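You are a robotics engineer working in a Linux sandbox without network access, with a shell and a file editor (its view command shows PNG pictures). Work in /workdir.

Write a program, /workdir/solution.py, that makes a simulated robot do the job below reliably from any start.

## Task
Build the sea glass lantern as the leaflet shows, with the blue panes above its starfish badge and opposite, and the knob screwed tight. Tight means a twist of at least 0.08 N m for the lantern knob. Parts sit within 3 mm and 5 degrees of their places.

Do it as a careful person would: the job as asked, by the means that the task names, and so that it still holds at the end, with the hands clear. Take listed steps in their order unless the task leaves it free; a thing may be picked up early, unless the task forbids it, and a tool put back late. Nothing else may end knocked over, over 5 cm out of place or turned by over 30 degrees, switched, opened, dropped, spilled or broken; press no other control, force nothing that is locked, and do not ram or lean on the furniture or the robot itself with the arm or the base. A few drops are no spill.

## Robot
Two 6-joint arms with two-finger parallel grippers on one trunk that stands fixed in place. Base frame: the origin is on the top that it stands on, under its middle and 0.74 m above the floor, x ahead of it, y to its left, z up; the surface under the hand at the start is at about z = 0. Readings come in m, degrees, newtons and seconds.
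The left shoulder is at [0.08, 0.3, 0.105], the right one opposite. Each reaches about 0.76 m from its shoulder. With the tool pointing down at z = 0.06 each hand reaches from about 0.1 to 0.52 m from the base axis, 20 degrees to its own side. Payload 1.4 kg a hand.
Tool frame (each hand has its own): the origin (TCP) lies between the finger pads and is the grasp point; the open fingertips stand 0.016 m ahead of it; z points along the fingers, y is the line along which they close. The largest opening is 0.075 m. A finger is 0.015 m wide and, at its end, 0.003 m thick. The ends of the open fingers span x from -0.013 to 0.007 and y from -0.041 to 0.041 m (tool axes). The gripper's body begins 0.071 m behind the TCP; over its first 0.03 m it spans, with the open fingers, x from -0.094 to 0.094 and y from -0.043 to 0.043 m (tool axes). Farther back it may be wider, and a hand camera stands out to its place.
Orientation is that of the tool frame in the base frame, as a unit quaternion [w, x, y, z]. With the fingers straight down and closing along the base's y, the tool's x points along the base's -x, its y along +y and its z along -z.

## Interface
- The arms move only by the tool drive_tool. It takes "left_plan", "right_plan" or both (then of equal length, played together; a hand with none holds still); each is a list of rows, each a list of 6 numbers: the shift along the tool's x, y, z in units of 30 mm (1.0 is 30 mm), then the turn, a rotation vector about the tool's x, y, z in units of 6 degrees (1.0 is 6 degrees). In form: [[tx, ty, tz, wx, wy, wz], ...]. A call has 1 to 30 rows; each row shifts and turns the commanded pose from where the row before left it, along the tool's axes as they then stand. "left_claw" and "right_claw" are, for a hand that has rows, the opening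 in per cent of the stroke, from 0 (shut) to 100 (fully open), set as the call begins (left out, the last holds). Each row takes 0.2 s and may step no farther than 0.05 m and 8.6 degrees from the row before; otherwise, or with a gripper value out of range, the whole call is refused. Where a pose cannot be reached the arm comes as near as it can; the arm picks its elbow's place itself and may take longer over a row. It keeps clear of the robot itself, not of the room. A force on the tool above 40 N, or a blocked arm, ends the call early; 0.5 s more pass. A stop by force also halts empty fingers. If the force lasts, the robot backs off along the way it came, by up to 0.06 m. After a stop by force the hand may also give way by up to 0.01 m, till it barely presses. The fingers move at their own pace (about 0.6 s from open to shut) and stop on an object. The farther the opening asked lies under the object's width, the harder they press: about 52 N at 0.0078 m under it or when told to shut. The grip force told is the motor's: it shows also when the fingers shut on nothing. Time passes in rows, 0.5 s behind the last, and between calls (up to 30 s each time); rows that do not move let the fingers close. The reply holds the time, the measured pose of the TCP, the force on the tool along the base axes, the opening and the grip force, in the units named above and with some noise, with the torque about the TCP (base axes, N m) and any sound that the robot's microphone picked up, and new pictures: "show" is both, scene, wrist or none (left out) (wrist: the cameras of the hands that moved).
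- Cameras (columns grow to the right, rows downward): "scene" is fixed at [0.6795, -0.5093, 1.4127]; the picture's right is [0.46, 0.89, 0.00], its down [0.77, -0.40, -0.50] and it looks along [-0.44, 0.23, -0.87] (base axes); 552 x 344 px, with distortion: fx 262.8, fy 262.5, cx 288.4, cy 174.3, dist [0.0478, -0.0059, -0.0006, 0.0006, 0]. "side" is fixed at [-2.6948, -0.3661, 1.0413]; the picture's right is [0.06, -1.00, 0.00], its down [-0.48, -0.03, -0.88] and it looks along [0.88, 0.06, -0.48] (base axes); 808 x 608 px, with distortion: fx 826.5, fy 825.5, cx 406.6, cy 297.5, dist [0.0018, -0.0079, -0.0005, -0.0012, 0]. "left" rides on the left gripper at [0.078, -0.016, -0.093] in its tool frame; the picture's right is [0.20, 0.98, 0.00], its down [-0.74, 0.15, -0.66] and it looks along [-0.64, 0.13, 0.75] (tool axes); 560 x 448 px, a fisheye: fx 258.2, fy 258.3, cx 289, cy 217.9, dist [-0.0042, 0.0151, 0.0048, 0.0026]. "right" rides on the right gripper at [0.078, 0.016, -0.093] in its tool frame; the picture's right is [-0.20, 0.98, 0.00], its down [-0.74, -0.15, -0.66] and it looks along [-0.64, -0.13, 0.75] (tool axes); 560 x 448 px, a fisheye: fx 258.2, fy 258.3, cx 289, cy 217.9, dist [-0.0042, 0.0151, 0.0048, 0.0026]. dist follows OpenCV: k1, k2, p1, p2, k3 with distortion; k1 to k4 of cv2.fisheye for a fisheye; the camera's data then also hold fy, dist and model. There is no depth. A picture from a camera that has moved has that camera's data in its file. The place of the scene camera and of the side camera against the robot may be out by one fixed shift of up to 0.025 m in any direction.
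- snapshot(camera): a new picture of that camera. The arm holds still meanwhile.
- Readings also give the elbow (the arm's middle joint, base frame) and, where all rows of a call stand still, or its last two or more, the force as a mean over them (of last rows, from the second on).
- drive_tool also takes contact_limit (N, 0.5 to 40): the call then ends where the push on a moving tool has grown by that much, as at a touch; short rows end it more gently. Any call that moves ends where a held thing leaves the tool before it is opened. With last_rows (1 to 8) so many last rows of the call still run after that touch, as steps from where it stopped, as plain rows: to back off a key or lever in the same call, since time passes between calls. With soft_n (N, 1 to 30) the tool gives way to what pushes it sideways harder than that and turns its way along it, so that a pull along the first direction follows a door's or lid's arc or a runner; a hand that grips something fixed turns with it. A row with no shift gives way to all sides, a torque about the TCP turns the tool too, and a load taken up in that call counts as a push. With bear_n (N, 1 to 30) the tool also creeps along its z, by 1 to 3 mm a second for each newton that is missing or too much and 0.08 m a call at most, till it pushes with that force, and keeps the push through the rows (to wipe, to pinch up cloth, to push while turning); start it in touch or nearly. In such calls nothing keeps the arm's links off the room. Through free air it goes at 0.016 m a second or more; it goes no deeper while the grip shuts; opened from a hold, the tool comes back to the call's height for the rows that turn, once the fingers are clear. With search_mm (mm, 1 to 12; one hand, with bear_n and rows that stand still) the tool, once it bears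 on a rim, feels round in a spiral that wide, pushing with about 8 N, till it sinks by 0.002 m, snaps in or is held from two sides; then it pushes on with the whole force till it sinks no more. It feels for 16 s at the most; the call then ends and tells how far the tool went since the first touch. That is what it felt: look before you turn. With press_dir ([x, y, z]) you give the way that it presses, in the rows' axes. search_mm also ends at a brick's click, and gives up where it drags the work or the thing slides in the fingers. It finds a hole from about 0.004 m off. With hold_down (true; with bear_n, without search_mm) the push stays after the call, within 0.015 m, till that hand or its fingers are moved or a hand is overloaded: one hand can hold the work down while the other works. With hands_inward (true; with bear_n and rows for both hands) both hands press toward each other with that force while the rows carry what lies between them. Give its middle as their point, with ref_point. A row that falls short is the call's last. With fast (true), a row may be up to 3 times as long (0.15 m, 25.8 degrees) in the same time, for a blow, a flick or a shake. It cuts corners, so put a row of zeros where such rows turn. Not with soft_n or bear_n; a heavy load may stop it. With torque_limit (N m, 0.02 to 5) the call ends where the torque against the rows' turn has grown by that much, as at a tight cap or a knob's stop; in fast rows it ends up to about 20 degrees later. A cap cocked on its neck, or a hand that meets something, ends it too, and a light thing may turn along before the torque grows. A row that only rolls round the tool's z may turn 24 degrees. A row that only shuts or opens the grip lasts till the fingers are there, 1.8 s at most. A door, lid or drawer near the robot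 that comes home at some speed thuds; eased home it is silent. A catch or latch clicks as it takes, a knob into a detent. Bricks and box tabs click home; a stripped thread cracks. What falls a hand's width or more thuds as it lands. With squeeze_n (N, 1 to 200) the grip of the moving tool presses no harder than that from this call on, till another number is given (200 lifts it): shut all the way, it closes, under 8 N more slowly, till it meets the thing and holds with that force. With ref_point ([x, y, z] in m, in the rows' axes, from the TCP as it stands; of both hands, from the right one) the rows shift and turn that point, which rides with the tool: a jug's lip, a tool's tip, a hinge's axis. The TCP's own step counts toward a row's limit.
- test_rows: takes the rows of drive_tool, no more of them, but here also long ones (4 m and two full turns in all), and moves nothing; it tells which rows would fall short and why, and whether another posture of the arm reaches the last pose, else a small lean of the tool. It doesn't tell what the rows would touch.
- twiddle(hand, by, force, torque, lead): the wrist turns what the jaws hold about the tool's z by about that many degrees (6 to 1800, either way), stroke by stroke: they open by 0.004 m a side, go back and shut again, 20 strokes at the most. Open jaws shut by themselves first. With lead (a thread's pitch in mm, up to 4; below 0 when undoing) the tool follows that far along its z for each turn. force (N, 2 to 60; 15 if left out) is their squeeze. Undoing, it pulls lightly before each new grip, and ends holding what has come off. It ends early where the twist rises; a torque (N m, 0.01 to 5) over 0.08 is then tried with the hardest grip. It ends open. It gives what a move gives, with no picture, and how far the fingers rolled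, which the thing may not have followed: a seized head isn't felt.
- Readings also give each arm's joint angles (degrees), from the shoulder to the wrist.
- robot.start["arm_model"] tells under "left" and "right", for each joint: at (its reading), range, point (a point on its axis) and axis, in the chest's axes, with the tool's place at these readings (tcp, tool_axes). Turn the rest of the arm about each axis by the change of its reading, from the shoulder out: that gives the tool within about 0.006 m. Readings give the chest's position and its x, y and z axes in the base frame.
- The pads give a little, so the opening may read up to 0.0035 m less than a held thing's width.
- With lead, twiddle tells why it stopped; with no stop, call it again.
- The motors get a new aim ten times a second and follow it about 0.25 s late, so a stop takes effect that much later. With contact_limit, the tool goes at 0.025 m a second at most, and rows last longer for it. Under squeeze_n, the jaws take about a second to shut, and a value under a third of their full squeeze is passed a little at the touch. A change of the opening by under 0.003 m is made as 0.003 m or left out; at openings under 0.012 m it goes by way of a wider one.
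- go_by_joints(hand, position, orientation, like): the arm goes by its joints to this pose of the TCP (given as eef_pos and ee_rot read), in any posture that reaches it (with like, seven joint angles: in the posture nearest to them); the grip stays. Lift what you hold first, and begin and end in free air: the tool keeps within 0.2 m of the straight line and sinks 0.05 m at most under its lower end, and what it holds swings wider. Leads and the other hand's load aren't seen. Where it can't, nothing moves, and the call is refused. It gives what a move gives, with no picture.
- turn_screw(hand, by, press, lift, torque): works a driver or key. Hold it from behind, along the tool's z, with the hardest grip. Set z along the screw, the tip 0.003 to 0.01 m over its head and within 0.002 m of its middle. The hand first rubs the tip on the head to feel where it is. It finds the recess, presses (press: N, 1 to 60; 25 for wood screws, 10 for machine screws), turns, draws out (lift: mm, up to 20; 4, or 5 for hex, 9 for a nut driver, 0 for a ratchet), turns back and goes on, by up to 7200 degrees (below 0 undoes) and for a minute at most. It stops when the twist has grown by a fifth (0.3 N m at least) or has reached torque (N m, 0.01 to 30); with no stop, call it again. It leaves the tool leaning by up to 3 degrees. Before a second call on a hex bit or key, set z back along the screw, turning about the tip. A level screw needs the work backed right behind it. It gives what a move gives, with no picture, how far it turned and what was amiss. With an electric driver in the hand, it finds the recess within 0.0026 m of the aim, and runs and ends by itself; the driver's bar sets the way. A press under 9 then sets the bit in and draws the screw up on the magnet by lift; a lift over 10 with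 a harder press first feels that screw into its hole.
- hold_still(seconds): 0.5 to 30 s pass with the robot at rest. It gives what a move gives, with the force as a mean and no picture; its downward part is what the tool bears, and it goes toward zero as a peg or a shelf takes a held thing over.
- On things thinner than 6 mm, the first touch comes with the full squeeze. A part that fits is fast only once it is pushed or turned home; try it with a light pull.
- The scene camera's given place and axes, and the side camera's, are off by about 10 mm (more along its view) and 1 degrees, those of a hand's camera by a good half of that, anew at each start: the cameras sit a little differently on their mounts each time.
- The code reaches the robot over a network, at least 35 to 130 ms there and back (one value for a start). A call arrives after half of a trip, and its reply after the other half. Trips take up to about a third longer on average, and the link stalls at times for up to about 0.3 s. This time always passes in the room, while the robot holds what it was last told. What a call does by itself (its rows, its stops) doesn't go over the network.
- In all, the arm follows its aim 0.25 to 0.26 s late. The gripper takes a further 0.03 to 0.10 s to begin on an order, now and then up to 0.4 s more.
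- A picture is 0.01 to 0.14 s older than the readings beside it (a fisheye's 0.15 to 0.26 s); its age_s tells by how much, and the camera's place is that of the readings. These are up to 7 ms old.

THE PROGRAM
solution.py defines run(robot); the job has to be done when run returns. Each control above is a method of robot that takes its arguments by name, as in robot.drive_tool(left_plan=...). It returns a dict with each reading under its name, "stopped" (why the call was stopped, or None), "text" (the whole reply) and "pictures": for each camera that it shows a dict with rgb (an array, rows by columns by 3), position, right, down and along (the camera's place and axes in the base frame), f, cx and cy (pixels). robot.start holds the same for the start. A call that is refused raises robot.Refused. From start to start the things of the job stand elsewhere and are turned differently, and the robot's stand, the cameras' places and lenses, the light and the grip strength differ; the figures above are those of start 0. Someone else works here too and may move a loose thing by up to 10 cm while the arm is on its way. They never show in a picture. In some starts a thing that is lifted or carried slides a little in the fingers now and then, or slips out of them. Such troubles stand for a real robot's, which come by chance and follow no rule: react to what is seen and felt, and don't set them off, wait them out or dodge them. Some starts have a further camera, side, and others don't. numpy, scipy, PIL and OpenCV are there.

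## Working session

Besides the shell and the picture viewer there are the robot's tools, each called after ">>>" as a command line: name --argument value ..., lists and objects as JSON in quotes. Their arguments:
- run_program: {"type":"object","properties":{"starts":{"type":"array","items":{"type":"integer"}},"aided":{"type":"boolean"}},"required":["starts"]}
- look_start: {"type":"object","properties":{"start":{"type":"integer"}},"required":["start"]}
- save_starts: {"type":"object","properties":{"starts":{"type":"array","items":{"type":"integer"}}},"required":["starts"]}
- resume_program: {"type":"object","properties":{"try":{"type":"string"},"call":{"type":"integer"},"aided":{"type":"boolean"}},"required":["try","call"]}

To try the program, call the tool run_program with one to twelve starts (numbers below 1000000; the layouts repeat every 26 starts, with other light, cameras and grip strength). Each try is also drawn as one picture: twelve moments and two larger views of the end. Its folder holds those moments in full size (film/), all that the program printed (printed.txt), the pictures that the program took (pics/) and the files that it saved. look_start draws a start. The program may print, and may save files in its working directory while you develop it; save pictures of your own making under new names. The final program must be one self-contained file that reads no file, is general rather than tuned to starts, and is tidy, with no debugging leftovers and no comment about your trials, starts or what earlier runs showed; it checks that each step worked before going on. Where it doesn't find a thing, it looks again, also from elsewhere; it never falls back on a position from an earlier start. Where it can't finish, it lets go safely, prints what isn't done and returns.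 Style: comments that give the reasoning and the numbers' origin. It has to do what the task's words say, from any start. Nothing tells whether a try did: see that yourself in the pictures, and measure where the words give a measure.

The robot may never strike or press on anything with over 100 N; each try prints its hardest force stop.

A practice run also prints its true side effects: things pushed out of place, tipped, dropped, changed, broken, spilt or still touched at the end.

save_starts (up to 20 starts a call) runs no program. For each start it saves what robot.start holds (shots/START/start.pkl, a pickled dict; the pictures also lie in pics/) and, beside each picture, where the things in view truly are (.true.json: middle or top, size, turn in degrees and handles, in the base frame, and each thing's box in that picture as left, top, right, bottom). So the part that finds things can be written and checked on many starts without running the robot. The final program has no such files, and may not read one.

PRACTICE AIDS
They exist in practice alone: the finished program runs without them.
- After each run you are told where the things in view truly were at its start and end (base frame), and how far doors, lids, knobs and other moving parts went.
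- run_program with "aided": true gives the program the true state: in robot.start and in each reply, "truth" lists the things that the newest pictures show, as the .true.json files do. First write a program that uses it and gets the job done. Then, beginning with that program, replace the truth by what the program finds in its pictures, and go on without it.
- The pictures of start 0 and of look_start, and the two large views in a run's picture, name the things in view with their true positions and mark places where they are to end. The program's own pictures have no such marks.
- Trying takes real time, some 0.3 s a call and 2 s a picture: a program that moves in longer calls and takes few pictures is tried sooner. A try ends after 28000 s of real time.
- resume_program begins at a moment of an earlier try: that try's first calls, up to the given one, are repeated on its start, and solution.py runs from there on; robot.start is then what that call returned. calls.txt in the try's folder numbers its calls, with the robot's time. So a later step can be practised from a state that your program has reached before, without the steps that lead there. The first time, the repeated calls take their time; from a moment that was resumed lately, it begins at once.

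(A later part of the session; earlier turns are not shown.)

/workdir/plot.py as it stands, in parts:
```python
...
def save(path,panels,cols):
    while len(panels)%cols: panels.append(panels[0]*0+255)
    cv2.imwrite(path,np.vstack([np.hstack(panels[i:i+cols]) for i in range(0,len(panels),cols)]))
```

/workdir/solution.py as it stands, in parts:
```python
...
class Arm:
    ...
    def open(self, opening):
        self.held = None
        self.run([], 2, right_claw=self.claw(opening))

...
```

>>> run_program --starts '[1197,1199,1201,1203,1205,1207,1209,1211,1213,1215,1217,1219]'

```text
start 1197: the program ran to its end; ended at 1088 s after 469 calls; force stops 0; side effects: none; picture: runs/065_start1197/film.png
truly, at the start (base frame, m): lantern post middle [0.587, -0.454, 0.069], turned -45.0 degrees; lantern post middle [0.626, -0.414, 0.069], turned -45.0 degrees; lantern post middle [0.666, -0.375, 0.069], turned -45.0 degrees; lantern post middle [0.706, -0.335, 0.069], turned -45.0 degrees; blue mosaic pane middle [0.255, 0.122, 0.055], turned -44.0 degrees; green mosaic pane middle [0.138, 0.001, 0.055], turned -44.0 degrees; green mosaic pane middle [0.216, 0.081, 0.055], turned -44.0 degrees; blue mosaic pane middle [0.177, 0.041, 0.055], turned -44.0 degrees; brass candle holder middle [0.213, -0.059, 0.019], turned -44.0 degrees; battery candle middle [0.265, -0.11, 0.037], turned -44.0 degrees; lantern top frame middle [0.322, 0.002, 0.013], turned -44.0 degrees; lantern roof middle [0.576, -0.265, 0.039], turned -45.0 degrees; lantern knob middle [0.5, -0.325, 0.024], turned -1.0 degrees; lantern base middle [0.398, -0.175, 0.019], turned -45.0 degrees; lantern post board middle [0.578, -0.327, 0.012], turned -45.0 degrees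; lantern pane board middle [0.249, 0.01, 0.011], turned -44.0 degrees
truly, at the end (base frame, m): lantern post middle [0.33, -0.174, 0.075], turned 45.0 degrees; lantern post middle [0.398, -0.242, 0.075], turned 45.0 degrees; lantern post middle [0.398, -0.107, 0.075], turned 45.0 degrees; lantern post middle [0.466, -0.175, 0.075], turned 45.0 degrees; blue mosaic pane middle [0.364, -0.208, 0.079], turned 134.0 degrees; green mosaic pane middle [0.432, -0.209, 0.079], turned -136.0 degrees; green mosaic pane middle [0.364, -0.14, 0.079], turned -136.0 degrees; blue mosaic pane middle [0.433, -0.141, 0.079], turned 134.0 degrees; lantern top frame middle [0.398, -0.175, 0.132], turned -46.0 degrees; lantern roof middle [0.398, -0.175, 0.159], turned -47.0 degrees; lantern knob middle [0.398, -0.175, 0.197], turned 5.0 degrees; lantern base middle [0.398, -0.175, 0.019], turned -45.0 degrees; lantern pane board middle [0.249, 0.01, 0.011], turned -44.0 degrees; lantern leaflet middle [0.555, 0.06, 0.133], turned -45.0 degrees; lantern post board middle [0.579, -0.327, 0.012], turned -45.0 degrees

start 1199: the program ran to its end; ended at 1452 s after 587 calls; force stops 0; side effects: none; picture: runs/065_start1199/film.png
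truly, at the start (base frame, m): lantern post middle [0.587, -0.454, 0.069], turned -45.0 degrees; lantern post middle [0.626, -0.414, 0.069], turned -45.0 degrees; lantern post middle [0.666, -0.375, 0.069], turned -45.0 degrees; lantern post middle [0.706, -0.335, 0.069], turned -45.0 degrees; blue mosaic pane middle [0.253, 0.117, 0.055], turned -45.0 degrees; green mosaic pane middle [0.134, -0.001, 0.055], turned -45.0 degrees; green mosaic pane middle [0.214, 0.078, 0.055], turned -45.0 degrees; blue mosaic pane middle [0.174, 0.038, 0.055], turned -45.0 degrees; brass candle holder middle [0.209, -0.063, 0.019], turned -45.0 degrees; battery candle middle [0.207, -0.188, 0.019], turned 141.0 degrees; lantern top frame middle [0.319, -0.004, 0.013], turned -45.0 degrees; lantern roof middle [0.538, -0.315, 0.039], turned 133.0 degrees; lantern knob middle [0.399, -0.407, 0.016], turned -62.0 degrees; lantern base middle [0.398, -0.175, 0.019], turned -45.0 degrees; lantern post board middle [0.578, -0.327, 0.012], turned -45.0 degrees; lantern pane board middle [0.246, 0.006, 0.011], turned -45.0 degrees
truly, at the end (base frame, m): lantern post middle [0.33, -0.174, 0.075], turned 45.0 degrees; lantern post middle [0.398, -0.243, 0.075], turned 45.0 degrees; lantern post middle [0.398, -0.107, 0.075], turned 45.0 degrees; lantern post middle [0.466, -0.175, 0.075], turned 45.0 degrees; blue mosaic pane middle [0.364, -0.208, 0.079], turned 134.0 degrees; green mosaic pane middle [0.432, -0.209, 0.079], turned -136.0 degrees; green mosaic pane middle [0.365, -0.14, 0.079], turned -136.0 degrees; blue mosaic pane middle [0.433, -0.141, 0.079], turned 134.0 degrees; brass candle holder middle [0.397, -0.175, 0.043], turned -66.0 degrees; battery candle middle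 [0.397, -0.174, 0.065], turned -129.0 degrees; lantern top frame middle [0.398, -0.175, 0.132], turned -46.0 degrees; lantern roof middle [0.398, -0.175, 0.159], turned 133.0 degrees; lantern knob middle [0.398, -0.175, 0.197], turned -70.0 degrees; lantern base middle [0.398, -0.175, 0.019], turned -45.0 degrees; lantern pane board middle [0.245, 0.005, 0.011], turned -45.0 degrees; lantern post board middle [0.579, -0.327, 0.012], turned -45.0 degrees

start 1201: the program ran to its end; ended at 1075 s after 454 calls; force stops 0; side effects: none; picture: runs/065_start1201/film.png
truly, at the start (base frame, m): lantern post middle [0.605, -0.469, 0.069], turned -42.0 degrees; lantern post middle [0.642, -0.427, 0.069], turned -42.0 degrees; lantern post middle [0.679, -0.386, 0.069], turned -42.0 degrees; lantern post middle [0.717, -0.344, 0.069], turned -42.0 degrees; blue mosaic pane middle [0.265, 0.113, 0.055], turned -47.0 degrees; green mosaic pane middle [0.142, -0.001, 0.055], turned -47.0 degrees; green mosaic pane middle [0.224, 0.075, 0.055], turned -47.0 degrees; blue mosaic pane middle [0.183, 0.037, 0.055], turned -47.0 degrees; brass candle holder middle [0.214, -0.065, 0.019], turned -47.0 degrees; battery candle middle [0.264, -0.119, 0.037], turned -47.0 degrees; lantern top frame middle [0.326, -0.01, 0.013], turned -47.0 degrees; lantern roof middle [0.625, -0.301, 0.039], turned 142.0 degrees; lantern knob middle [0.473, -0.346, 0.024], turned 171.0 degrees; lantern base middle [0.398, -0.175, 0.019], turned -45.0 degrees; lantern post board middle [0.589, -0.343, 0.012], turned -42.0 degrees; lantern pane board middle [0.254, 0.002, 0.011], turned -47.0 degrees
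truly, at the end (base frame, m): lantern post middle [0.33, -0.174, 0.075], turned 45.0 degrees; lantern post middle [0.398, -0.242, 0.075], turned 45.0 degrees; lantern post middle [0.398, -0.107, 0.075], turned 45.0 degrees; lantern post middle [0.466, -0.175, 0.075], turned 45.0 degrees; blue mosaic pane middle [0.364, -0.208, 0.079], turned 134.0 degrees; green mosaic pane middle [0.432, -0.209, 0.079], turned -136.0 degrees; green mosaic pane middle [0.365, -0.14, 0.079], turned -136.0 degrees; blue mosaic pane middle [0.433, -0.141, 0.079], turned 134.0 degrees; brass candle holder middle [0.398, -0.176, 0.043], turned 85.0 degrees; battery candle middle [0.398, -0.176, 0.065], turned 20.0 degrees; lantern top frame middle [0.398, -0.175, 0.132], turned -46.0 degrees; lantern roof middle [0.398, -0.175, 0.159], turned -137.0 degrees; lantern knob middle [0.398, -0.175, 0.197], turned -164.0 degrees; lantern base middle [0.398, -0.175, 0.019], turned -45.0 degrees; lantern pane board middle [0.254, 0.002, 0.011], turned -47.0 degrees; lantern leaflet middle [0.572, 0.042, 0.133], turned -44.0 degrees

start 1203: the program ran to its end; ended at 1177 s after 513 calls; force stops 0; side effects: none; picture: runs/065_start1203/film.png
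truly, at the start (base frame, m): lantern post middle [0.594, -0.456, 0.069], turned -43.0 degrees; lantern post middle [0.632, -0.415, 0.069], turned -43.0 degrees; lantern post middle [0.67, -0.374, 0.069], turned -43.0 degrees; lantern post middle [0.708, -0.333, 0.069], turned -43.0 degrees; blue mosaic pane middle [0.253, 0.117, 0.055], turned -45.0 degrees; green mosaic pane middle [0.134, -0.001, 0.055], turned -45.0 degrees; green mosaic pane middle [0.214, 0.078, 0.055], turned -45.0 degrees; blue mosaic pane middle [0.174, 0.038, 0.055], turned -45.0 degrees; brass candle holder middle [0.209, -0.063, 0.019], turned -45.0 degrees; battery candle middle [0.26, -0.115, 0.037], turned -45.0 degrees; lantern top frame middle [0.337, -0.005, 0.013], turned -143.0 degrees; lantern roof middle [0.576, -0.268, 0.039], turned -43.0 degrees; lantern knob middle [0.481, -0.398, 0.024], turned -79.0 degrees; lantern base middle [0.398, -0.175, 0.019], turned -45.0 degrees; lantern post board middle [0.58, -0.329, 0.012], turned -43.0 degrees; blue glass chamber middle [0.462, -0.359, -0.144], turned -20.0 degrees
truly, at the end (base frame, m): lantern post middle [0.33, -0.174, 0.075], turned 45.0 degrees; lantern post middle [0.398, -0.243, 0.075], turned 45.0 degrees; lantern post middle [0.398, -0.107, 0.075], turned 45.0 degrees; lantern post middle [0.466, -0.175, 0.075], turned 45.0 degrees; blue mosaic pane middle [0.364, -0.208, 0.079], turned 134.0 degrees; green mosaic pane middle [0.432, -0.209, 0.079], turned -136.0 degrees; green mosaic pane middle [0.365, -0.14, 0.079], turned -136.0 degrees; blue mosaic pane middle [0.433, -0.141, 0.079], turned 134.0 degrees; brass candle holder middle [0.397, -0.175, 0.043], turned -35.0 degrees; battery candle middle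 [0.397, -0.175, 0.065], turned -59.0 degrees; lantern top frame middle [0.398, -0.175, 0.132], turned -136.0 degrees; lantern roof middle [0.398, -0.175, 0.159], turned -47.0 degrees; lantern knob middle [0.398, -0.175, 0.197], turned -44.0 degrees; lantern base middle [0.398, -0.175, 0.019], turned -45.0 degrees; lantern pane board middle [0.246, 0.005, 0.011], turned -45.0 degrees; lantern post board middle [0.581, -0.33, 0.012], turned -43.0 degrees

start 1205: the program ran to its end; ended at 1091 s after 466 calls; force stops 0; side effects: none; picture: runs/065_start1205/film.png
truly, at the start (base frame, m): lantern post middle [0.581, -0.444, 0.069], turned -46.0 degrees; lantern post middle [0.621, -0.406, 0.069], turned -46.0 degrees; lantern post middle [0.661, -0.367, 0.069], turned -46.0 degrees; lantern post middle [0.702, -0.328, 0.069], turned -46.0 degrees; blue mosaic pane middle [0.257, 0.115, 0.055], turned -44.0 degrees; green mosaic pane middle [0.141, -0.007, 0.055], turned -44.0 degrees; green mosaic pane middle [0.219, 0.074, 0.055], turned -44.0 degrees; blue mosaic pane middle [0.18, 0.034, 0.055], turned -44.0 degrees; brass candle holder middle [0.217, -0.066, 0.019], turned -44.0 degrees; battery candle middle [0.272, -0.099, 0.037], turned -123.0 degrees; lantern top frame middle [0.326, -0.005, 0.013], turned -44.0 degrees; lantern roof middle [0.574, -0.255, 0.039], turned -46.0 degrees; lantern knob middle [0.502, -0.357, 0.024], turned 81.0 degrees; lantern base middle [0.398, -0.175, 0.019], turned -45.0 degrees; lantern post board middle [0.575, -0.317, 0.012], turned -46.0 degrees; lantern pane board middle [0.253, 0.003, 0.011], turned -44.0 degrees
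truly, at the end (base frame, m): lantern post middle [0.33, -0.175, 0.075], turned 45.0 degrees; lantern post middle [0.398, -0.243, 0.075], turned 45.0 degrees; lantern post middle [0.398, -0.107, 0.075], turned 45.0 degrees; lantern post middle [0.466, -0.175, 0.075], turned 45.0 degrees; blue mosaic pane middle [0.364, -0.208, 0.079], turned 134.0 degrees; green mosaic pane middle [0.432, -0.209, 0.079], turned -136.0 degrees; green mosaic pane middle [0.365, -0.14, 0.079], turned -136.0 degrees; blue mosaic pane middle [0.432, -0.141, 0.079], turned 134.0 degrees; battery candle middle [0.397, -0.175, 0.065], turned 171.0 degrees; lantern top frame middle [0.398, -0.175, 0.132], turned -46.0 degrees; lantern roof middle [0.398, -0.175, 0.159], turned -47.0 degrees; lantern knob middle [0.398, -0.175, 0.197], turned 96.0 degrees; lantern base middle [0.398, -0.175, 0.019], turned -45.0 degrees; lantern pane board middle [0.253, 0.003, 0.011], turned -44.0 degrees; lantern post board middle [0.575, -0.317, 0.012], turned -46.0 degrees; lantern leaflet middle [0.611, 0.01, 0.133], turned -45.0 degrees

start 1207: the program ran to its end; ended at 652 s after 260 calls; force stops 0; side effects: none; picture: runs/065_start1207/film.png
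truly, at the start (base frame, m): lantern post middle [0.587, -0.454, 0.069], turned -45.0 degrees; lantern post middle [0.626, -0.414, 0.069], turned -45.0 degrees; lantern post middle [0.666, -0.375, 0.069], turned -45.0 degrees; lantern post middle [0.706, -0.335, 0.069], turned -45.0 degrees; blue mosaic pane middle [0.253, 0.117, 0.055], turned -45.0 degrees; green mosaic pane middle [0.134, -0.001, 0.055], turned -45.0 degrees; green mosaic pane middle [0.214, 0.078, 0.055], turned -45.0 degrees; blue mosaic pane middle [0.174, 0.038, 0.055], turned -45.0 degrees; battery candle middle [0.21, -0.151, 0.033], turned 115.0 degrees; lantern top frame middle [0.32, -0.032, 0.013], turned -131.0 degrees; lantern roof middle [0.576, -0.265, 0.039], turned -45.0 degrees; lantern knob middle [0.451, -0.363, 0.024], turned -39.0 degrees; lantern base middle [0.398, -0.175, 0.019], turned -45.0 degrees; lantern post board middle [0.578, -0.327, 0.012], turned -45.0 degrees; lantern pane board middle [0.246, 0.006, 0.011], turned -45.0 degrees; lantern leaflet middle [0.612, -0.005, 0.133], turned -46.0 degrees
truly, at the end (base frame, m): lantern post middle [0.33, -0.175, 0.075], turned 45.0 degrees; lantern post middle [0.398, -0.243, 0.075], turned 45.0 degrees; lantern post middle [0.398, -0.107, 0.075], turned 45.0 degrees; lantern post middle [0.466, -0.175, 0.075], turned 45.0 degrees; blue mosaic pane middle [0.253, 0.117, 0.055], turned -45.0 degrees; green mosaic pane middle [0.134, -0.001, 0.055], turned -45.0 degrees; green mosaic pane middle [0.214, 0.078, 0.055], turned -45.0 degrees; blue mosaic pane middle [0.24, -0.018, 0.022], turned -99.0 degrees; brass candle holder middle [0.398, -0.175, 0.043], turned -31.0 degrees; battery candle middle [0.399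, -0.175, 0.065], turned -10.0 degrees; lantern top frame middle [0.32, -0.032, 0.013], turned -131.0 degrees; lantern roof middle [0.576, -0.267, 0.039], turned -45.0 degrees; lantern knob middle [0.45, -0.364, 0.024], turned -40.0 degrees; lantern base middle [0.398, -0.175, 0.019], turned -45.0 degrees; lantern pane board middle [0.246, 0.006, 0.011], turned -45.0 degrees; lantern post board middle [0.577, -0.328, 0.012], turned -45.0 degrees
Stopped: blue pane: the hand finds no way to take the blue pane to its place. Not done: fit 2 x blue pane, fit 2 x green pane, fit 1 x top frame, fit 1 x roof, fit 1 x knob, tighten the knob

start 1209: the program ran to its end; ended at 1470 s after 686 calls; force stops 0; side effects: none; picture: runs/065_start1209/film.png
truly, at the start (base frame, m): lantern post middle [0.593, -0.456, 0.069], turned -41.0 degrees; lantern post middle [0.63, -0.413, 0.069], turned -41.0 degrees; lantern post middle [0.667, -0.371, 0.069], turned -41.0 degrees; lantern post middle [0.704, -0.329, 0.069], turned -41.0 degrees; blue mosaic pane middle [0.253, 0.117, 0.055], turned -45.0 degrees; green mosaic pane middle [0.134, -0.001, 0.055], turned -45.0 degrees; green mosaic pane middle [0.214, 0.078, 0.055], turned -45.0 degrees; blue mosaic pane middle [0.174, 0.038, 0.055], turned -45.0 degrees; brass candle holder middle [0.226, -0.051, 0.019], turned -130.0 degrees; battery candle middle [0.177, -0.093, 0.037], turned 47.0 degrees; lantern top frame middle [0.319, -0.004, 0.013], turned -45.0 degrees; lantern roof middle [0.57, -0.268, 0.039], turned -41.0 degrees; lantern knob middle [0.443, -0.367, 0.024], turned -88.0 degrees; lantern base middle [0.398, -0.175, 0.019], turned -45.0 degrees; lantern post board middle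 [0.576, -0.329, 0.012], turned -41.0 degrees; lantern pane board middle [0.246, 0.006, 0.011], turned -45.0 degrees
truly, at the end (base frame, m): lantern post middle [0.33, -0.175, 0.075], turned 45.0 degrees; lantern post middle [0.398, -0.243, 0.075], turned 45.0 degrees; lantern post middle [0.398, -0.107, 0.075], turned 45.0 degrees; lantern post middle [0.466, -0.175, 0.075], turned 45.0 degrees; blue mosaic pane middle [0.364, -0.208, 0.079], turned 134.0 degrees; green mosaic pane middle [0.432, -0.209, 0.079], turned -136.0 degrees; green mosaic pane middle [0.365, -0.14, 0.079], turned -136.0 degrees; blue mosaic pane middle [0.433, -0.141, 0.079], turned 134.0 degrees; brass candle holder middle [0.398, -0.174, 0.043], turned 167.0 degrees; battery candle middle [0.397, -0.174, 0.065], turned -19.0 degrees; lantern top frame middle [0.398, -0.175, 0.132], turned -46.0 degrees; lantern roof middle [0.398, -0.175, 0.159], turned -47.0 degrees; lantern knob middle [0.398, -0.175, 0.197], turned -76.0 degrees; lantern base middle [0.398, -0.175, 0.019], turned -45.0 degrees; lantern pane board middle [0.246, 0.006, 0.011], turned -45.0 degrees; lantern post board middle [0.576, -0.329, 0.012], turned -41.0 degrees

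start 1211: the program ran to its end; ended at 1071 s after 459 calls; force stops 0; side effects: none; picture: runs/065_start1211/film.png
truly, at the start (base frame, m): lantern post middle [0.587, -0.454, 0.069], turned -45.0 degrees; lantern post middle [0.626, -0.414, 0.069], turned -45.0 degrees; lantern post middle [0.666, -0.375, 0.069], turned -45.0 degrees; lantern post middle [0.706, -0.335, 0.069], turned -45.0 degrees; blue mosaic pane middle [0.253, 0.117, 0.055], turned -45.0 degrees; green mosaic pane middle [0.134, -0.001, 0.055], turned -45.0 degrees; green mosaic pane middle [0.214, 0.078, 0.055], turned -45.0 degrees; blue mosaic pane middle [0.174, 0.038, 0.055], turned -45.0 degrees; brass candle holder middle [0.209, -0.063, 0.019], turned -45.0 degrees; battery candle middle [0.26, -0.095, 0.037], turned -50.0 degrees; lantern top frame middle [0.319, -0.004, 0.013], turned -45.0 degrees; lantern roof middle [0.576, -0.265, 0.039], turned -45.0 degrees; lantern knob middle [0.474, -0.325, 0.024], turned -123.0 degrees; lantern base middle [0.398, -0.175, 0.019], turned -45.0 degrees; lantern post board middle [0.578, -0.327, 0.012], turned -45.0 degrees; lantern pane board middle [0.246, 0.006, 0.011], turned -45.0 degrees
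truly, at the end (base frame, m): lantern post middle [0.33, -0.174, 0.075], turned 45.0 degrees; lantern post middle [0.398, -0.242, 0.075], turned 45.0 degrees; lantern post middle [0.398, -0.107, 0.075], turned 45.0 degrees; lantern post middle [0.466, -0.175, 0.075], turned 45.0 degrees; blue mosaic pane middle [0.364, -0.208, 0.079], turned 134.0 degrees; green mosaic pane middle [0.432, -0.209, 0.079], turned -136.0 degrees; green mosaic pane middle [0.365, -0.14, 0.079], turned -136.0 degrees; blue mosaic pane middle [0.432, -0.141, 0.079], turned 134.0 degrees; lantern top frame middle [0.398, -0.175, 0.132], turned -46.0 degrees; lantern roof middle [0.398, -0.175, 0.159], turned -47.0 degrees; lantern knob middle [0.398, -0.175, 0.197], turned -118.0 degrees; lantern base middle [0.398, -0.175, 0.019], turned -45.0 degrees; lantern pane board middle [0.246, 0.006, 0.011], turned -45.0 degrees; lantern post board middle [0.579, -0.327, 0.012], turned -45.0 degrees; lantern leaflet middle [0.612, 0.004, 0.133], turned -45.0 degrees

start 1213: the program ran to its end; ended at 1334 s after 575 calls; force stops 0; side effects: none; picture: runs/065_start1213/film.png
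truly, at the start (base frame, m): lantern post middle [0.587, -0.454, 0.069], turned -45.0 degrees; lantern post middle [0.626, -0.414, 0.069], turned -45.0 degrees; lantern post middle [0.666, -0.375, 0.069], turned -45.0 degrees; lantern post middle [0.706, -0.335, 0.069], turned -45.0 degrees; blue mosaic pane middle [0.253, 0.117, 0.055], turned -45.0 degrees; green mosaic pane middle [0.134, -0.001, 0.055], turned -45.0 degrees; green mosaic pane middle [0.214, 0.078, 0.055], turned -45.0 degrees; blue mosaic pane middle [0.174, 0.038, 0.055], turned -45.0 degrees; brass candle holder middle [0.209, -0.063, 0.019], turned -45.0 degrees; battery candle middle [0.26, -0.115, 0.037], turned -45.0 degrees; lantern top frame middle [0.337, -0.013, 0.013], turned -49.0 degrees; lantern roof middle [0.6, -0.283, 0.039], turned -41.0 degrees; lantern knob middle [0.445, -0.319, 0.024], turned -20.0 degrees; lantern base middle [0.398, -0.175, 0.019], turned -45.0 degrees; lantern post board middle [0.578, -0.327, 0.012], turned -45.0 degrees; lantern pane board middle [0.246, 0.006, 0.011], turned -45.0 degrees
truly, at the end (base frame, m): lantern post middle [0.33, -0.174, 0.075], turned 45.0 degrees; lantern post middle [0.398, -0.242, 0.075], turned 45.0 degrees; lantern post middle [0.398, -0.107, 0.075], turned 45.0 degrees; lantern post middle [0.466, -0.175, 0.075], turned 45.0 degrees; blue mosaic pane middle [0.364, -0.208, 0.079], turned 134.0 degrees; green mosaic pane middle [0.432, -0.209, 0.079], turned -136.0 degrees; green mosaic pane middle [0.365, -0.14, 0.079], turned -136.0 degrees; blue mosaic pane middle [0.433, -0.141, 0.079], turned 134.0 degrees; battery candle middle [0.396, -0.174, 0.065], turned -142.0 degrees; lantern top frame middle [0.398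, -0.175, 0.132], turned -46.0 degrees; lantern roof middle [0.398, -0.175, 0.159], turned -47.0 degrees; lantern knob middle [0.398, -0.175, 0.197], turned -15.0 degrees; lantern base middle [0.398, -0.175, 0.019], turned -45.0 degrees; lantern pane board middle [0.246, 0.006, 0.011], turned -45.0 degrees; lantern leaflet middle [0.543, 0.055, 0.133], turned -42.0 degrees; lantern post board middle [0.579, -0.327, 0.012], turned -45.0 degrees

start 1215: the program ran to its end; ended at 1183 s after 500 calls; force stops 0; side effects: none; picture: runs/065_start1215/film.png
truly, at the start (base frame, m): lantern post middle [0.587, -0.454, 0.069], turned -45.0 degrees; lantern post middle [0.626, -0.414, 0.069], turned -45.0 degrees; lantern post middle [0.666, -0.375, 0.069], turned -45.0 degrees; lantern post middle [0.706, -0.335, 0.069], turned -45.0 degrees; blue mosaic pane middle [0.253, 0.117, 0.055], turned -45.0 degrees; green mosaic pane middle [0.134, -0.001, 0.055], turned -45.0 degrees; green mosaic pane middle [0.214, 0.078, 0.055], turned -45.0 degrees; blue mosaic pane middle [0.174, 0.038, 0.055], turned -45.0 degrees; brass candle holder middle [0.261, -0.094, 0.019], turned -131.0 degrees; battery candle middle [0.185, -0.172, 0.019], turned -43.0 degrees; lantern top frame middle [0.329, 0.013, 0.013], turned 133.0 degrees; lantern roof middle [0.516, -0.307, 0.039], turned 136.0 degrees; lantern knob middle [0.394, -0.408, 0.016], turned -12.0 degrees; lantern base middle [0.398, -0.175, 0.019], turned -45.0 degrees; lantern post board middle [0.578, -0.327, 0.012], turned -45.0 degrees; lantern pane board middle [0.246, 0.006, 0.011], turned -45.0 degrees
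truly, at the end (base frame, m): lantern post middle [0.33, -0.174, 0.075], turned 46.0 degrees; lantern post middle [0.398, -0.242, 0.075], turned 45.0 degrees; lantern post middle [0.398, -0.107, 0.075], turned -45.0 degrees; lantern post middle [0.466, -0.175, 0.075], turned 45.0 degrees; blue mosaic pane middle [0.364, -0.208, 0.079], turned 134.0 degrees; green mosaic pane middle [0.432, -0.209, 0.079], turned -136.0 degrees; green mosaic pane middle [0.365, -0.14, 0.079], turned -136.0 degrees; blue mosaic pane middle [0.432, -0.141, 0.079], turned 134.0 degrees; brass candle holder middle [0.397, -0.175, 0.043], turned -158.0 degrees; battery candle middle [0.398, -0.175, 0.065], turned 52.0 degrees; lantern top frame middle [0.398, -0.175, 0.132], turned -46.0 degrees; lantern roof middle [0.398, -0.175, 0.159], turned 133.0 degrees; lantern knob middle [0.398, -0.175, 0.197], turned -104.0 degrees; lantern base middle [0.398, -0.175, 0.019], turned -45.0 degrees; lantern pane board middle [0.246, 0.006, 0.011], turned -45.0 degrees; lantern leaflet middle [0.65, -0.028, 0.133], turned -46.0 degrees

start 1217: the program ran to its end; ended at 1182 s after 504 calls; force stops 0; side effects: none; picture: runs/065_start1217/film.png
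truly, at the start (base frame, m): lantern post middle [0.605, -0.464, 0.069], turned -38.0 degrees; lantern post middle [0.64, -0.42, 0.069], turned -38.0 degrees; lantern post middle [0.675, -0.376, 0.069], turned -38.0 degrees; lantern post middle [0.709, -0.332, 0.069], turned -38.0 degrees; blue mosaic pane middle [0.253, 0.117, 0.055], turned -45.0 degrees; green mosaic pane middle [0.134, -0.001, 0.055], turned -45.0 degrees; green mosaic pane middle [0.214, 0.078, 0.055], turned -45.0 degrees; blue mosaic pane middle [0.174, 0.038, 0.055], turned -45.0 degrees; brass candle holder middle [0.209, -0.063, 0.019], turned -45.0 degrees; battery candle middle [0.254, -0.128, 0.037], turned -100.0 degrees; lantern top frame middle [0.319, -0.004, 0.013], turned -45.0 degrees; lantern roof middle [0.573, -0.278, 0.039], turned -38.0 degrees; lantern knob middle [0.463, -0.34, 0.024], turned 176.0 degrees; lantern base middle [0.398, -0.175, 0.019], turned -45.0 degrees; lantern post board middle [0.582, -0.339, 0.012], turned -38.0 degrees; lantern pane board middle [0.246, 0.006, 0.011], turned -45.0 degrees
truly, at the end (base frame, m): lantern post middle [0.33, -0.174, 0.075], turned 45.0 degrees; lantern post middle [0.398, -0.243, 0.075], turned 45.0 degrees; lantern post middle [0.398, -0.107, 0.075], turned 45.0 degrees; lantern post middle [0.466, -0.175, 0.075], turned 45.0 degrees; blue mosaic pane middle [0.364, -0.208, 0.079], turned 134.0 degrees; green mosaic pane middle [0.432, -0.209, 0.079], turned -136.0 degrees; green mosaic pane middle [0.365, -0.14, 0.079], turned -136.0 degrees; blue mosaic pane middle [0.433, -0.141, 0.079], turned 134.0 degrees; brass candle holder middle [0.397, -0.174, 0.043], turned -37.0 degrees; battery candle middle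 [0.398, -0.174, 0.065], turned 139.0 degrees; lantern top frame middle [0.398, -0.175, 0.132], turned -46.0 degrees; lantern roof middle [0.398, -0.175, 0.159], turned 43.0 degrees; lantern knob middle [0.398, -0.175, 0.197], turned -159.0 degrees; lantern base middle [0.398, -0.175, 0.019], turned -45.0 degrees; lantern pane board middle [0.246, 0.005, 0.011], turned -45.0 degrees; lantern leaflet middle [0.654, -0.029, 0.133], turned -46.0 degrees

start 1219: the program ran to its end; ended at 1290 s after 557 calls; force stops 0; side effects: none; picture: runs/065_start1219/film.png
truly, at the start (base frame, m): lantern post middle [0.587, -0.454, 0.069], turned -45.0 degrees; lantern post middle [0.626, -0.414, 0.069], turned -45.0 degrees; lantern post middle [0.666, -0.375, 0.069], turned -45.0 degrees; lantern post middle [0.706, -0.335, 0.069], turned -45.0 degrees; blue mosaic pane middle [0.253, 0.117, 0.055], turned -45.0 degrees; green mosaic pane middle [0.134, -0.001, 0.055], turned -45.0 degrees; green mosaic pane middle [0.214, 0.078, 0.055], turned -45.0 degrees; blue mosaic pane middle [0.174, 0.038, 0.055], turned -45.0 degrees; brass candle holder middle [0.209, -0.063, 0.019], turned -45.0 degrees; battery candle middle [0.256, -0.126, 0.037], turned 164.0 degrees; lantern top frame middle [0.319, -0.004, 0.013], turned -45.0 degrees; lantern roof middle [0.576, -0.265, 0.039], turned -45.0 degrees; lantern knob middle [0.455, -0.337, 0.024], turned -7.0 degrees; lantern base middle [0.398, -0.175, 0.019], turned -45.0 degrees; lantern post board middle [0.578, -0.327, 0.012], turned -45.0 degrees; lantern pane board middle [0.246, 0.006, 0.011], turned -45.0 degrees
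truly, at the end (base frame, m): lantern post middle [0.33, -0.174, 0.075], turned 46.0 degrees; lantern post middle [0.398, -0.242, 0.075], turned 45.0 degrees; lantern post middle [0.398, -0.107, 0.075], turned 45.0 degrees; lantern post middle [0.466, -0.175, 0.075], turned 45.0 degrees; blue mosaic pane middle [0.364, -0.208, 0.079], turned 134.0 degrees; green mosaic pane middle [0.432, -0.209, 0.079], turned -136.0 degrees; green mosaic pane middle [0.365, -0.14, 0.079], turned -136.0 degrees; blue mosaic pane middle [0.433, -0.141, 0.079], turned 134.0 degrees; brass candle holder middle [0.398, -0.175, 0.043], turned -49.0 degrees; battery candle middle [0.397, -0.175, 0.065], turned 92.0 degrees; lantern top frame middle [0.398, -0.175, 0.132], turned -46.0 degrees; lantern roof middle [0.398, -0.175, 0.159], turned -47.0 degrees; lantern knob middle [0.398, -0.175, 0.197], turned 17.0 degrees; lantern base middle [0.398, -0.175, 0.019], turned -45.0 degrees; lantern pane board middle [0.247, 0.007, 0.011], turned -45.0 degrees; lantern leaflet middle [0.619, -0.012, 0.133], turned -43.0 degrees
```

```bash
cd /workdir && cmp solution.py final_v3.py && echo same; for d in runs/064_* runs/065_*; do echo "$d printed=$(wc -c < $d/printed.txt) holds=$(grep hold_still $d/calls.txt | awk '{print $1}' | tr '\n' ',')"; done; ls runs/065_start1207/pics | tail -40 | tr '\n' ' '; python - <<'E'
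import glob
from PIL import Image
import numpy as np
ims=[]
for f in sorted(glob.glob('runs/065_*/film.png')):
    im=np.array(Image.open(f).convert('RGB'));h,w=im.shape[:2]
    ims.append(im[600:, w//2+70:w-60])
rows=[np.hstack(ims[i:i+4]) for i in range(0,12,4)]
Image.fromarray(np.vstack(rows)).resize((1530,900)).save('m065.png')
E
```

```text
same
runs/064_start1170 printed=0 holds=
runs/064_start1172 printed=0 holds=
runs/064_start1174 printed=0 holds=
runs/064_start1176 printed=0 holds=
runs/064_start1178 printed=0 holds=
runs/064_start1180 printed=0 holds=
runs/064_start1182 printed=0 holds=
runs/064_start1184 printed=0 holds=
runs/064_start1186 printed=0 holds=
runs/064_start1188 printed=0 holds=
runs/064_start1190 printed=0 holds=
runs/064_start1192 printed=0 holds=
runs/065_start1197 printed=0 holds=
runs/065_start1199 printed=0 holds=
runs/065_start1201 printed=0 holds=
runs/065_start1203 printed=0 holds=
runs/065_start1205 printed=0 holds=
runs/065_start1207 printed=191 holds=165,
runs/065_start1209 printed=0 holds=
runs/065_start1211 printed=0 holds=
runs/065_start1213 printed=0 holds=357,
runs/065_start1215 printed=0 holds=
runs/065_start1217 printed=0 holds=
runs/065_start1219 printed=0 holds=283,
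257_right.json 257_right.png 262_right.json 262_right.png 264_right.json 264_right.png 266_right.json 266_right.png 268_right.json 268_right.png 270_right.json 270_right.png 272_right.json 272_right.png 274_right.json 274_right.png 277_right.json 277_right.png 279_right.json 279_right.png 283_right.json 283_right.png 285_right.json 285_right.png 288_right.json 288_right.png 290_right.json 290_right.png 292_right.json 292_right.png 294_right.json 294_right.png 296_right.json 296_right.png 298_right.json 298_right.png 301_right.json 301_right.png 303_right.json 303_right.png 
```

View /workdir/m065.png

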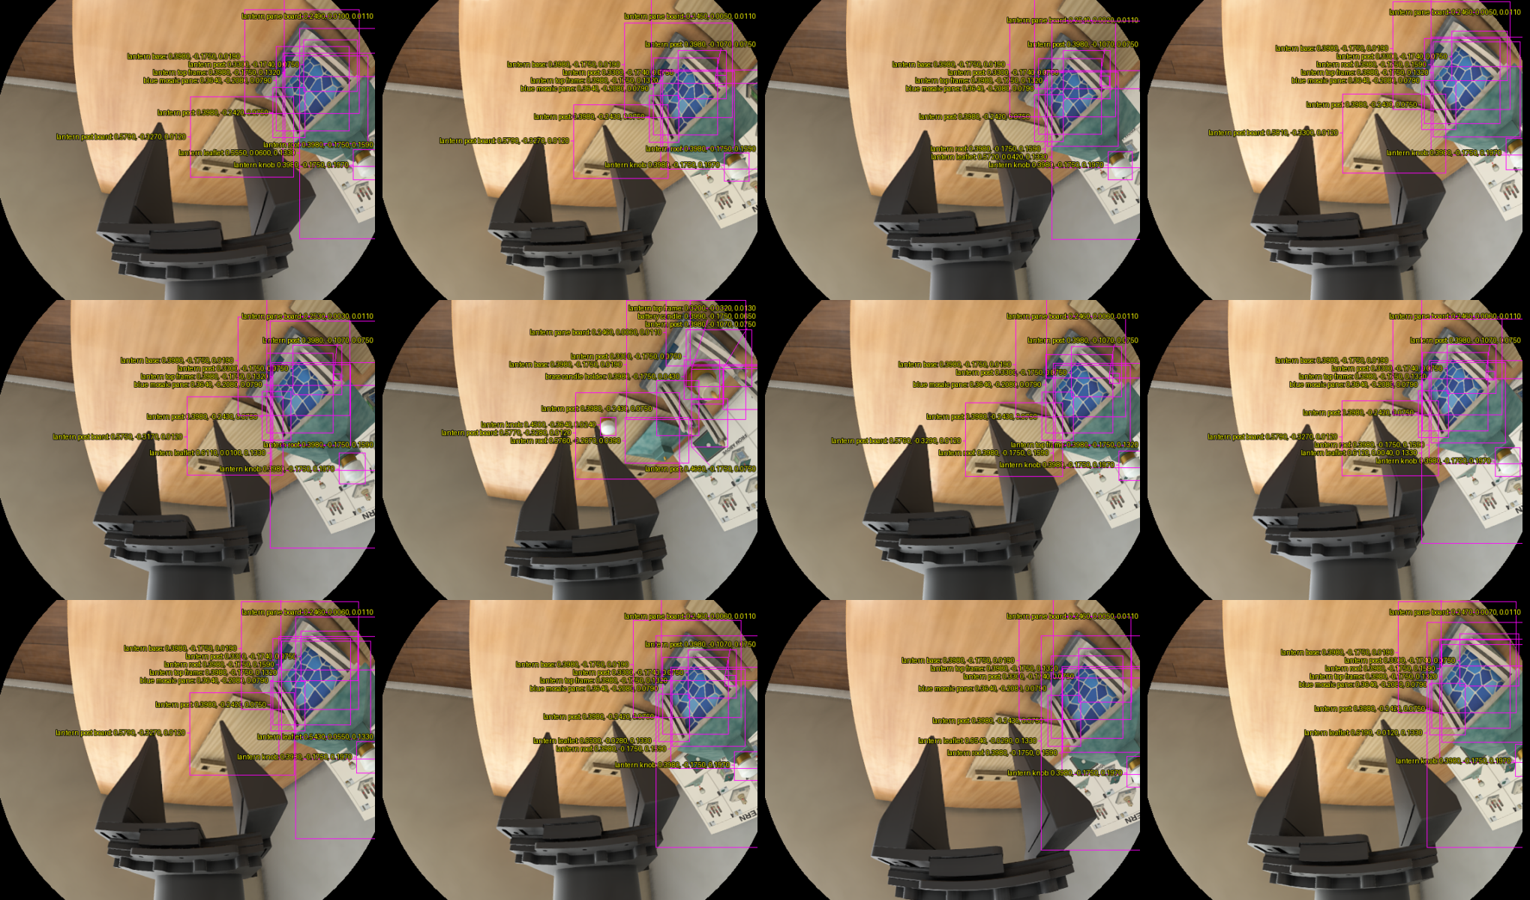

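```bash
cd /workdir && cat exp/probe.py; for s in 1207:165 1213:357 1219:283; do d=runs/065_start${s%:*}; n=${s#*:}; echo == $d; sed -n "$((n-8)),$((n+6))p" $d/calls.txt | tr '\n' ';'; echo; done; cat runs/065_start1207/pics/257_right.json | head -c 700; echo; ls runs/065_start1207/pics/*.png | xargs -n1 basename | tr '\n' ' ' | sed 's/_right.png//g'; grep -n "hold_still" -B14 -A10 src/*.py | sed -n 1,70p
```

```text
def run(robot):
    s = robot.start
    print("STOPPED:", s.get("stopped"))
    print("\n".join(l for l in s.get("text", "").split("\n") if not l.startswith(("left_", "chest"))))
== runs/065_start1207
157 369.4 s drive_tool;158 371.3 s drive_tool;159 372.3 s drive_tool;160 374.8 s drive_tool;161 377.0 s drive_tool;162 377.9 s go_by_joints;163 380.4 s drive_tool;164 381.2 s go_by_joints;165 382.8 s hold_still;166 384.0 s drive_tool;167 386.0 s drive_tool;168 386.9 s go_by_joints;169 391.3 s drive_tool;170 392.3 s go_by_joints;171 395.7 s drive_tool;
== runs/065_start1213
349 769.2 s drive_tool;350 770.0 s go_by_joints;351 774.2 s drive_tool;352 775.2 s go_by_joints;353 780.5 s drive_tool;354 785.1 s go_by_joints;355 790.0 s drive_tool;356 790.8 s go_by_joints;357 792.4 s hold_still;358 793.4 s go_by_joints;359 797.6 s drive_tool;360 798.4 s go_by_joints;361 804.1 s drive_tool;362 807.9 s go_by_joints;363 813.5 s drive_tool;
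== runs/065_start1219
275 643.7 s drive_tool;276 645.4 s drive_tool;277 647.3 s drive_tool;278 649.6 s drive_tool;279 651.4 s drive_tool;280 652.3 s go_by_joints;281 655.8 s drive_tool;282 656.5 s go_by_joints;283 658.1 s hold_still;284 659.4 s drive_tool;285 661.4 s drive_tool;286 662.2 s go_by_joints;287 666.0 s drive_tool;288 666.9 s go_by_joints;289 670.5 s drive_tool;
{"position": [0.326, -0.0688, 0.2226], "right": [-0.5641, -0.8257, -0.0102], "down": [-0.4462, 0.2943, 0.8451], "along": [-0.6948, 0.4812, -0.5344], "f": 258.2, "cx": 289.0, "cy": 217.9, "fy": 258.3, "dist": [-0.0042, 0.0151, 0.0048, 0.0026], "model": "fisheye", "age_s": 0.196}
000_left.png 000 000_scene.png 000_side.png 003 006 008 011 013 016 019 023 026 028 033 036 037 043 045 048 050 053 055 059 061 063 068 070 072 074 078 081 082 090 093 095 097 100 101 105 107 108 116 121 123 125 128 130 131 136 138 139 147 148 150 152 158 160 163 165 167 168 172 174 175 180 182 184 186 188 190 194 196 200 203 205 207 209 212 214 216 218 221 223 225 227 229 232 234 236 238 240 243 245 247 250 253 255 257 262 264 266 268 270 272 274 277 279 283 285 288 290 292 294 296 298 301 303 src/k_arm.py-37-
src/k_arm.py-38-    def send(self, rows, **options):
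src/k_arm.py-39-        try:
src/k_arm.py-40-            self.take(self.robot.drive_tool(right_plan=np.round(rows, 5).tolist(), **options))
src/k_arm.py-41-        except self.robot.Refused as refusal:
src/k_arm.py-42-            self.relax()
src/k_arm.py-43-            raise Trouble(f"a move was refused ({refusal})") from None
src/k_arm.py-44-        debug_call(self, rows, options)
src/k_arm.py-45-        stopped = self.reply["stopped"]
src/k_arm.py-46-        # Friction and a light push leave a large joint under 2 degrees off its aim.
src/k_arm.py-47-        if not stopped and np.abs(self.tool.q - self.aim)[:3].max() > 3.5:
src/k_arm.py-48-            stopped = "the arm fell short of its aim"
src/k_arm.py-49-        if stopped:
src/k_arm.py-50-            self.relax()
src/k_arm.py:51:            self.take(self.robot.hold_still(seconds=1))     # fingers that lost their load shut
src/k_arm.py-52-            debug_call(self, [], {"hold": 1})
src/k_arm.py-53-        if self.held and self.opening < self.grasp / 2:
src/k_arm.py-54-            thing, self.held = self.held, None
src/k_arm.py-55-            self.world.lose(thing)
src/k_arm.py-56-            raise Trouble(f"the {thing.name} slipped out of the fingers")
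src/k_arm.py-57-        if stopped:
src/k_arm.py-58-            raise Trouble(stopped)
src/k_arm.py-59-
src/k_arm.py-60-    def anchor(self):
src/k_arm.py-61-        """Rows are relative, so the pose commanded drifts off the one kept track of, by some 2 mm
```

```bash
cd /workdir && cp exp/probe.py solution.py
```

```text
(no output)
```

>>> resume_program --try "065_start1207" --call 163

```text
start 1207: the program ran to its end; ended at 380 s after 0 calls; force stops 0; side effects: none; picture: runs/066_start1207/film.png
truly, at the start (base frame, m): lantern post middle [0.587, -0.454, 0.069], turned -45.0 degrees; lantern post middle [0.626, -0.414, 0.069], turned -45.0 degrees; lantern post middle [0.666, -0.375, 0.069], turned -45.0 degrees; lantern post middle [0.706, -0.335, 0.069], turned -45.0 degrees; blue mosaic pane middle [0.253, 0.117, 0.055], turned -45.0 degrees; green mosaic pane middle [0.134, -0.001, 0.055], turned -45.0 degrees; green mosaic pane middle [0.214, 0.078, 0.055], turned -45.0 degrees; blue mosaic pane middle [0.174, 0.038, 0.055], turned -45.0 degrees; battery candle middle [0.21, -0.151, 0.033], turned 115.0 degrees; lantern top frame middle [0.32, -0.032, 0.013], turned -131.0 degrees; lantern roof middle [0.576, -0.265, 0.039], turned -45.0 degrees; lantern knob middle [0.451, -0.363, 0.024], turned -39.0 degrees; lantern base middle [0.398, -0.175, 0.019], turned -45.0 degrees; lantern post board middle [0.578, -0.327, 0.012], turned -45.0 degrees; lantern pane board middle [0.246, 0.006, 0.011], turned -45.0 degrees; lantern leaflet middle [0.612, -0.005, 0.133], turned -46.0 degrees
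truly, at the end (base frame, m): lantern post middle [0.33, -0.175, 0.075], turned 45.0 degrees; lantern post middle [0.398, -0.243, 0.075], turned 45.0 degrees; lantern post middle [0.398, -0.107, 0.075], turned 45.0 degrees; lantern post middle [0.466, -0.175, 0.075], turned 45.0 degrees; blue mosaic pane middle [0.253, 0.117, 0.055], turned -45.0 degrees; green mosaic pane middle [0.134, -0.001, 0.055], turned -45.0 degrees; green mosaic pane middle [0.214, 0.078, 0.055], turned -45.0 degrees; blue mosaic pane middle [0.24, -0.018, 0.022], turned -99.0 degrees; brass candle holder middle [0.398, -0.175, 0.043], turned -31.0 degrees; battery candle middle [0.399, -0.175, 0.065], turned -10.0 degrees; lantern top frame middle [0.32, -0.032, 0.013], turned -131.0 degrees; lantern roof middle [0.576, -0.267, 0.039], turned -45.0 degrees; lantern knob middle [0.45, -0.364, 0.024], turned -40.0 degrees; lantern pane board middle [0.246, 0.006, 0.011], turned -45.0 degrees; lantern base middle [0.398, -0.175, 0.019], turned -45.0 degrees; lantern leaflet middle [0.612, -0.005, 0.133], turned -46.0 degrees
STOPPED: stopped in row 7 (right hand): the held thing left the tool; the commanded pose is now the measured one
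time: 380.4
right_eef_pos: [0.1938, 0.0094, 0.1871]
right_ee_rot: [0.167, -0.666, 0.686, 0.242]
right_ft_force: [0.9, 0.6, -1.4]
right_torque: [0.06, 0.0, 0.08]
right_grip_width: 0.0
right_gripper_force: 42.8
right_joint angles: [59.1, -1.4, 0.0, 94.7, 59.4, 68.7, -23.9]
right_elbow: [0.0668, -0.2879, 0.3689]
right joints allow a turn about the tool's z of: [150.0, -90.0]
stopped in row 7 (right hand): the held thing left the tool; the commanded pose is now the measured one
```

>>> resume_program --try "065_start1219" --call 281

```text
start 1219: the program ran to its end; ended at 656 s after 0 calls; force stops 0; side effects: none; picture: runs/067_start1219/film.png
truly, at the start (base frame, m): lantern post middle [0.587, -0.454, 0.069], turned -45.0 degrees; lantern post middle [0.626, -0.414, 0.069], turned -45.0 degrees; lantern post middle [0.666, -0.375, 0.069], turned -45.0 degrees; lantern post middle [0.706, -0.335, 0.069], turned -45.0 degrees; blue mosaic pane middle [0.253, 0.117, 0.055], turned -45.0 degrees; green mosaic pane middle [0.134, -0.001, 0.055], turned -45.0 degrees; green mosaic pane middle [0.214, 0.078, 0.055], turned -45.0 degrees; blue mosaic pane middle [0.174, 0.038, 0.055], turned -45.0 degrees; brass candle holder middle [0.209, -0.063, 0.019], turned -45.0 degrees; battery candle middle [0.256, -0.126, 0.037], turned 164.0 degrees; lantern top frame middle [0.319, -0.004, 0.013], turned -45.0 degrees; lantern roof middle [0.576, -0.265, 0.039], turned -45.0 degrees; lantern knob middle [0.455, -0.337, 0.024], turned -7.0 degrees; lantern base middle [0.398, -0.175, 0.019], turned -45.0 degrees; lantern post board middle [0.578, -0.327, 0.012], turned -45.0 degrees; lantern pane board middle [0.246, 0.006, 0.011], turned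 -45.0 degrees
truly, at the end (base frame, m): lantern post middle [0.33, -0.175, 0.075], turned 45.0 degrees; lantern post middle [0.398, -0.242, 0.075], turned 45.0 degrees; lantern post middle [0.398, -0.107, 0.075], turned 46.0 degrees; lantern post middle [0.466, -0.175, 0.075], turned 44.0 degrees; blue mosaic pane middle [0.364, -0.208, 0.079], turned 136.0 degrees; green mosaic pane middle [0.432, -0.209, 0.079], turned -135.0 degrees; green mosaic pane middle [0.364, -0.141, 0.079], turned -135.0 degrees; blue mosaic pane middle [0.432, -0.141, 0.079], turned 135.0 degrees; brass candle holder middle [0.398, -0.175, 0.043], turned -49.0 degrees; battery candle middle [0.397, -0.175, 0.065], turned 92.0 degrees; lantern top frame middle [0.311, -0.013, 0.013], turned -71.0 degrees; lantern roof middle [0.577, -0.265, 0.039], turned -45.0 degrees; lantern knob middle [0.455, -0.338, 0.024], turned -7.0 degrees; lantern pane board middle [0.247, 0.007, 0.011], turned -45.0 degrees; lantern base middle [0.398, -0.175, 0.019], turned -45.0 degrees; lantern leaflet middle [0.619, -0.012, 0.133], turned -43.0 degrees
STOPPED: stopped in row 8 (right hand): the held thing left the tool; the commanded pose is now the measured one
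time: 655.8
right_eef_pos: [0.2515, -0.0392, 0.1941]
right_ee_rot: [-0.187, 0.735, -0.651, 0.031]
right_ft_force: [-0.8, -1.6, -2.5]
right_torque: [0.0, -0.05, 0.0]
right_grip_width: 0.0
right_gripper_force: 44.8
right_joint angles: [62.6, 1.4, 0.0, 89.1, 69.2, 98.6, -35.9]
right_elbow: [0.072, -0.2758, 0.369]
right joints allow a turn about the tool's z of: [160.0, -80.0]
stopped in row 8 (right hand): the held thing left the tool; the commanded pose is now the measured one
```

>>> resume_program --try "065_start1213" --call 355

```text
start 1213: the program ran to its end; ended at 790 s after 0 calls; force stops 0; side effects: none; picture: runs/068_start1213/film.png
truly, at the start (base frame, m): lantern post middle [0.587, -0.454, 0.069], turned -45.0 degrees; lantern post middle [0.626, -0.414, 0.069], turned -45.0 degrees; lantern post middle [0.666, -0.375, 0.069], turned -45.0 degrees; lantern post middle [0.706, -0.335, 0.069], turned -45.0 degrees; blue mosaic pane middle [0.253, 0.117, 0.055], turned -45.0 degrees; green mosaic pane middle [0.134, -0.001, 0.055], turned -45.0 degrees; green mosaic pane middle [0.214, 0.078, 0.055], turned -45.0 degrees; blue mosaic pane middle [0.174, 0.038, 0.055], turned -45.0 degrees; brass candle holder middle [0.209, -0.063, 0.019], turned -45.0 degrees; battery candle middle [0.26, -0.115, 0.037], turned -45.0 degrees; lantern top frame middle [0.337, -0.013, 0.013], turned -49.0 degrees; lantern roof middle [0.6, -0.283, 0.039], turned -41.0 degrees; lantern knob middle [0.445, -0.319, 0.024], turned -20.0 degrees; lantern base middle [0.398, -0.175, 0.019], turned -45.0 degrees; lantern post board middle [0.578, -0.327, 0.012], turned -45.0 degrees; lantern pane board middle [0.246, 0.006, 0.011], turned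 -45.0 degrees
truly, at the end (base frame, m): lantern post middle [0.33, -0.175, 0.075], turned 45.0 degrees; lantern post middle [0.398, -0.243, 0.075], turned 45.0 degrees; lantern post middle [0.398, -0.107, 0.075], turned 45.0 degrees; lantern post middle [0.466, -0.175, 0.075], turned 45.0 degrees; blue mosaic pane middle [0.364, -0.208, 0.079], turned 135.0 degrees; green mosaic pane middle [0.432, -0.208, 0.079], turned -135.0 degrees; green mosaic pane middle [0.364, -0.14, 0.079], turned -135.0 degrees; blue mosaic pane middle [0.432, -0.141, 0.079], turned 135.0 degrees; battery candle middle [0.396, -0.174, 0.065], turned -142.0 degrees; lantern top frame middle [0.398, -0.174, 0.132], turned -45.0 degrees; lantern roof middle [0.399, -0.174, 0.159], turned -45.0 degrees; lantern knob middle [0.274, -0.076, 0.022], turned -95.0 degrees; lantern pane board middle [0.246, 0.006, 0.011], turned -45.0 degrees; lantern base middle [0.398, -0.175, 0.019], turned -45.0 degrees; lantern leaflet middle [0.543, 0.055, 0.133], turned -42.0 degrees; glazed case lid middle [0.299, 0.122, -0.335], turned -45.0 degrees
STOPPED: stopped in row 16 (right hand): the held thing left the tool; the commanded pose is now the measured one
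time: 790.0
right_eef_pos: [0.2263, -0.0434, 0.0731]
right_ee_rot: [0.328, -0.451, 0.815, 0.156]
right_ft_force: [0.3, -1.1, 0.3]
right_torque: [-0.02, 0.08, -0.01]
right_grip_width: 0.0
right_gripper_force: 9.3
right_joint angles: [58.7, -18.7, 0.0, 139.8, 16.4, 92.9, -0.3]
right_elbow: [0.0261, -0.355, 0.355]
right joints allow a turn about the tool's z of: [120.0, -120.0]
stopped in row 16 (right hand): the held thing left the tool; the commanded pose is now the measured one
```

```bash
cd /workdir && cp final_v3.py solution.py && cmp solution.py runs/065_start1219/solution.py && echo restored
```

```text
restored
```

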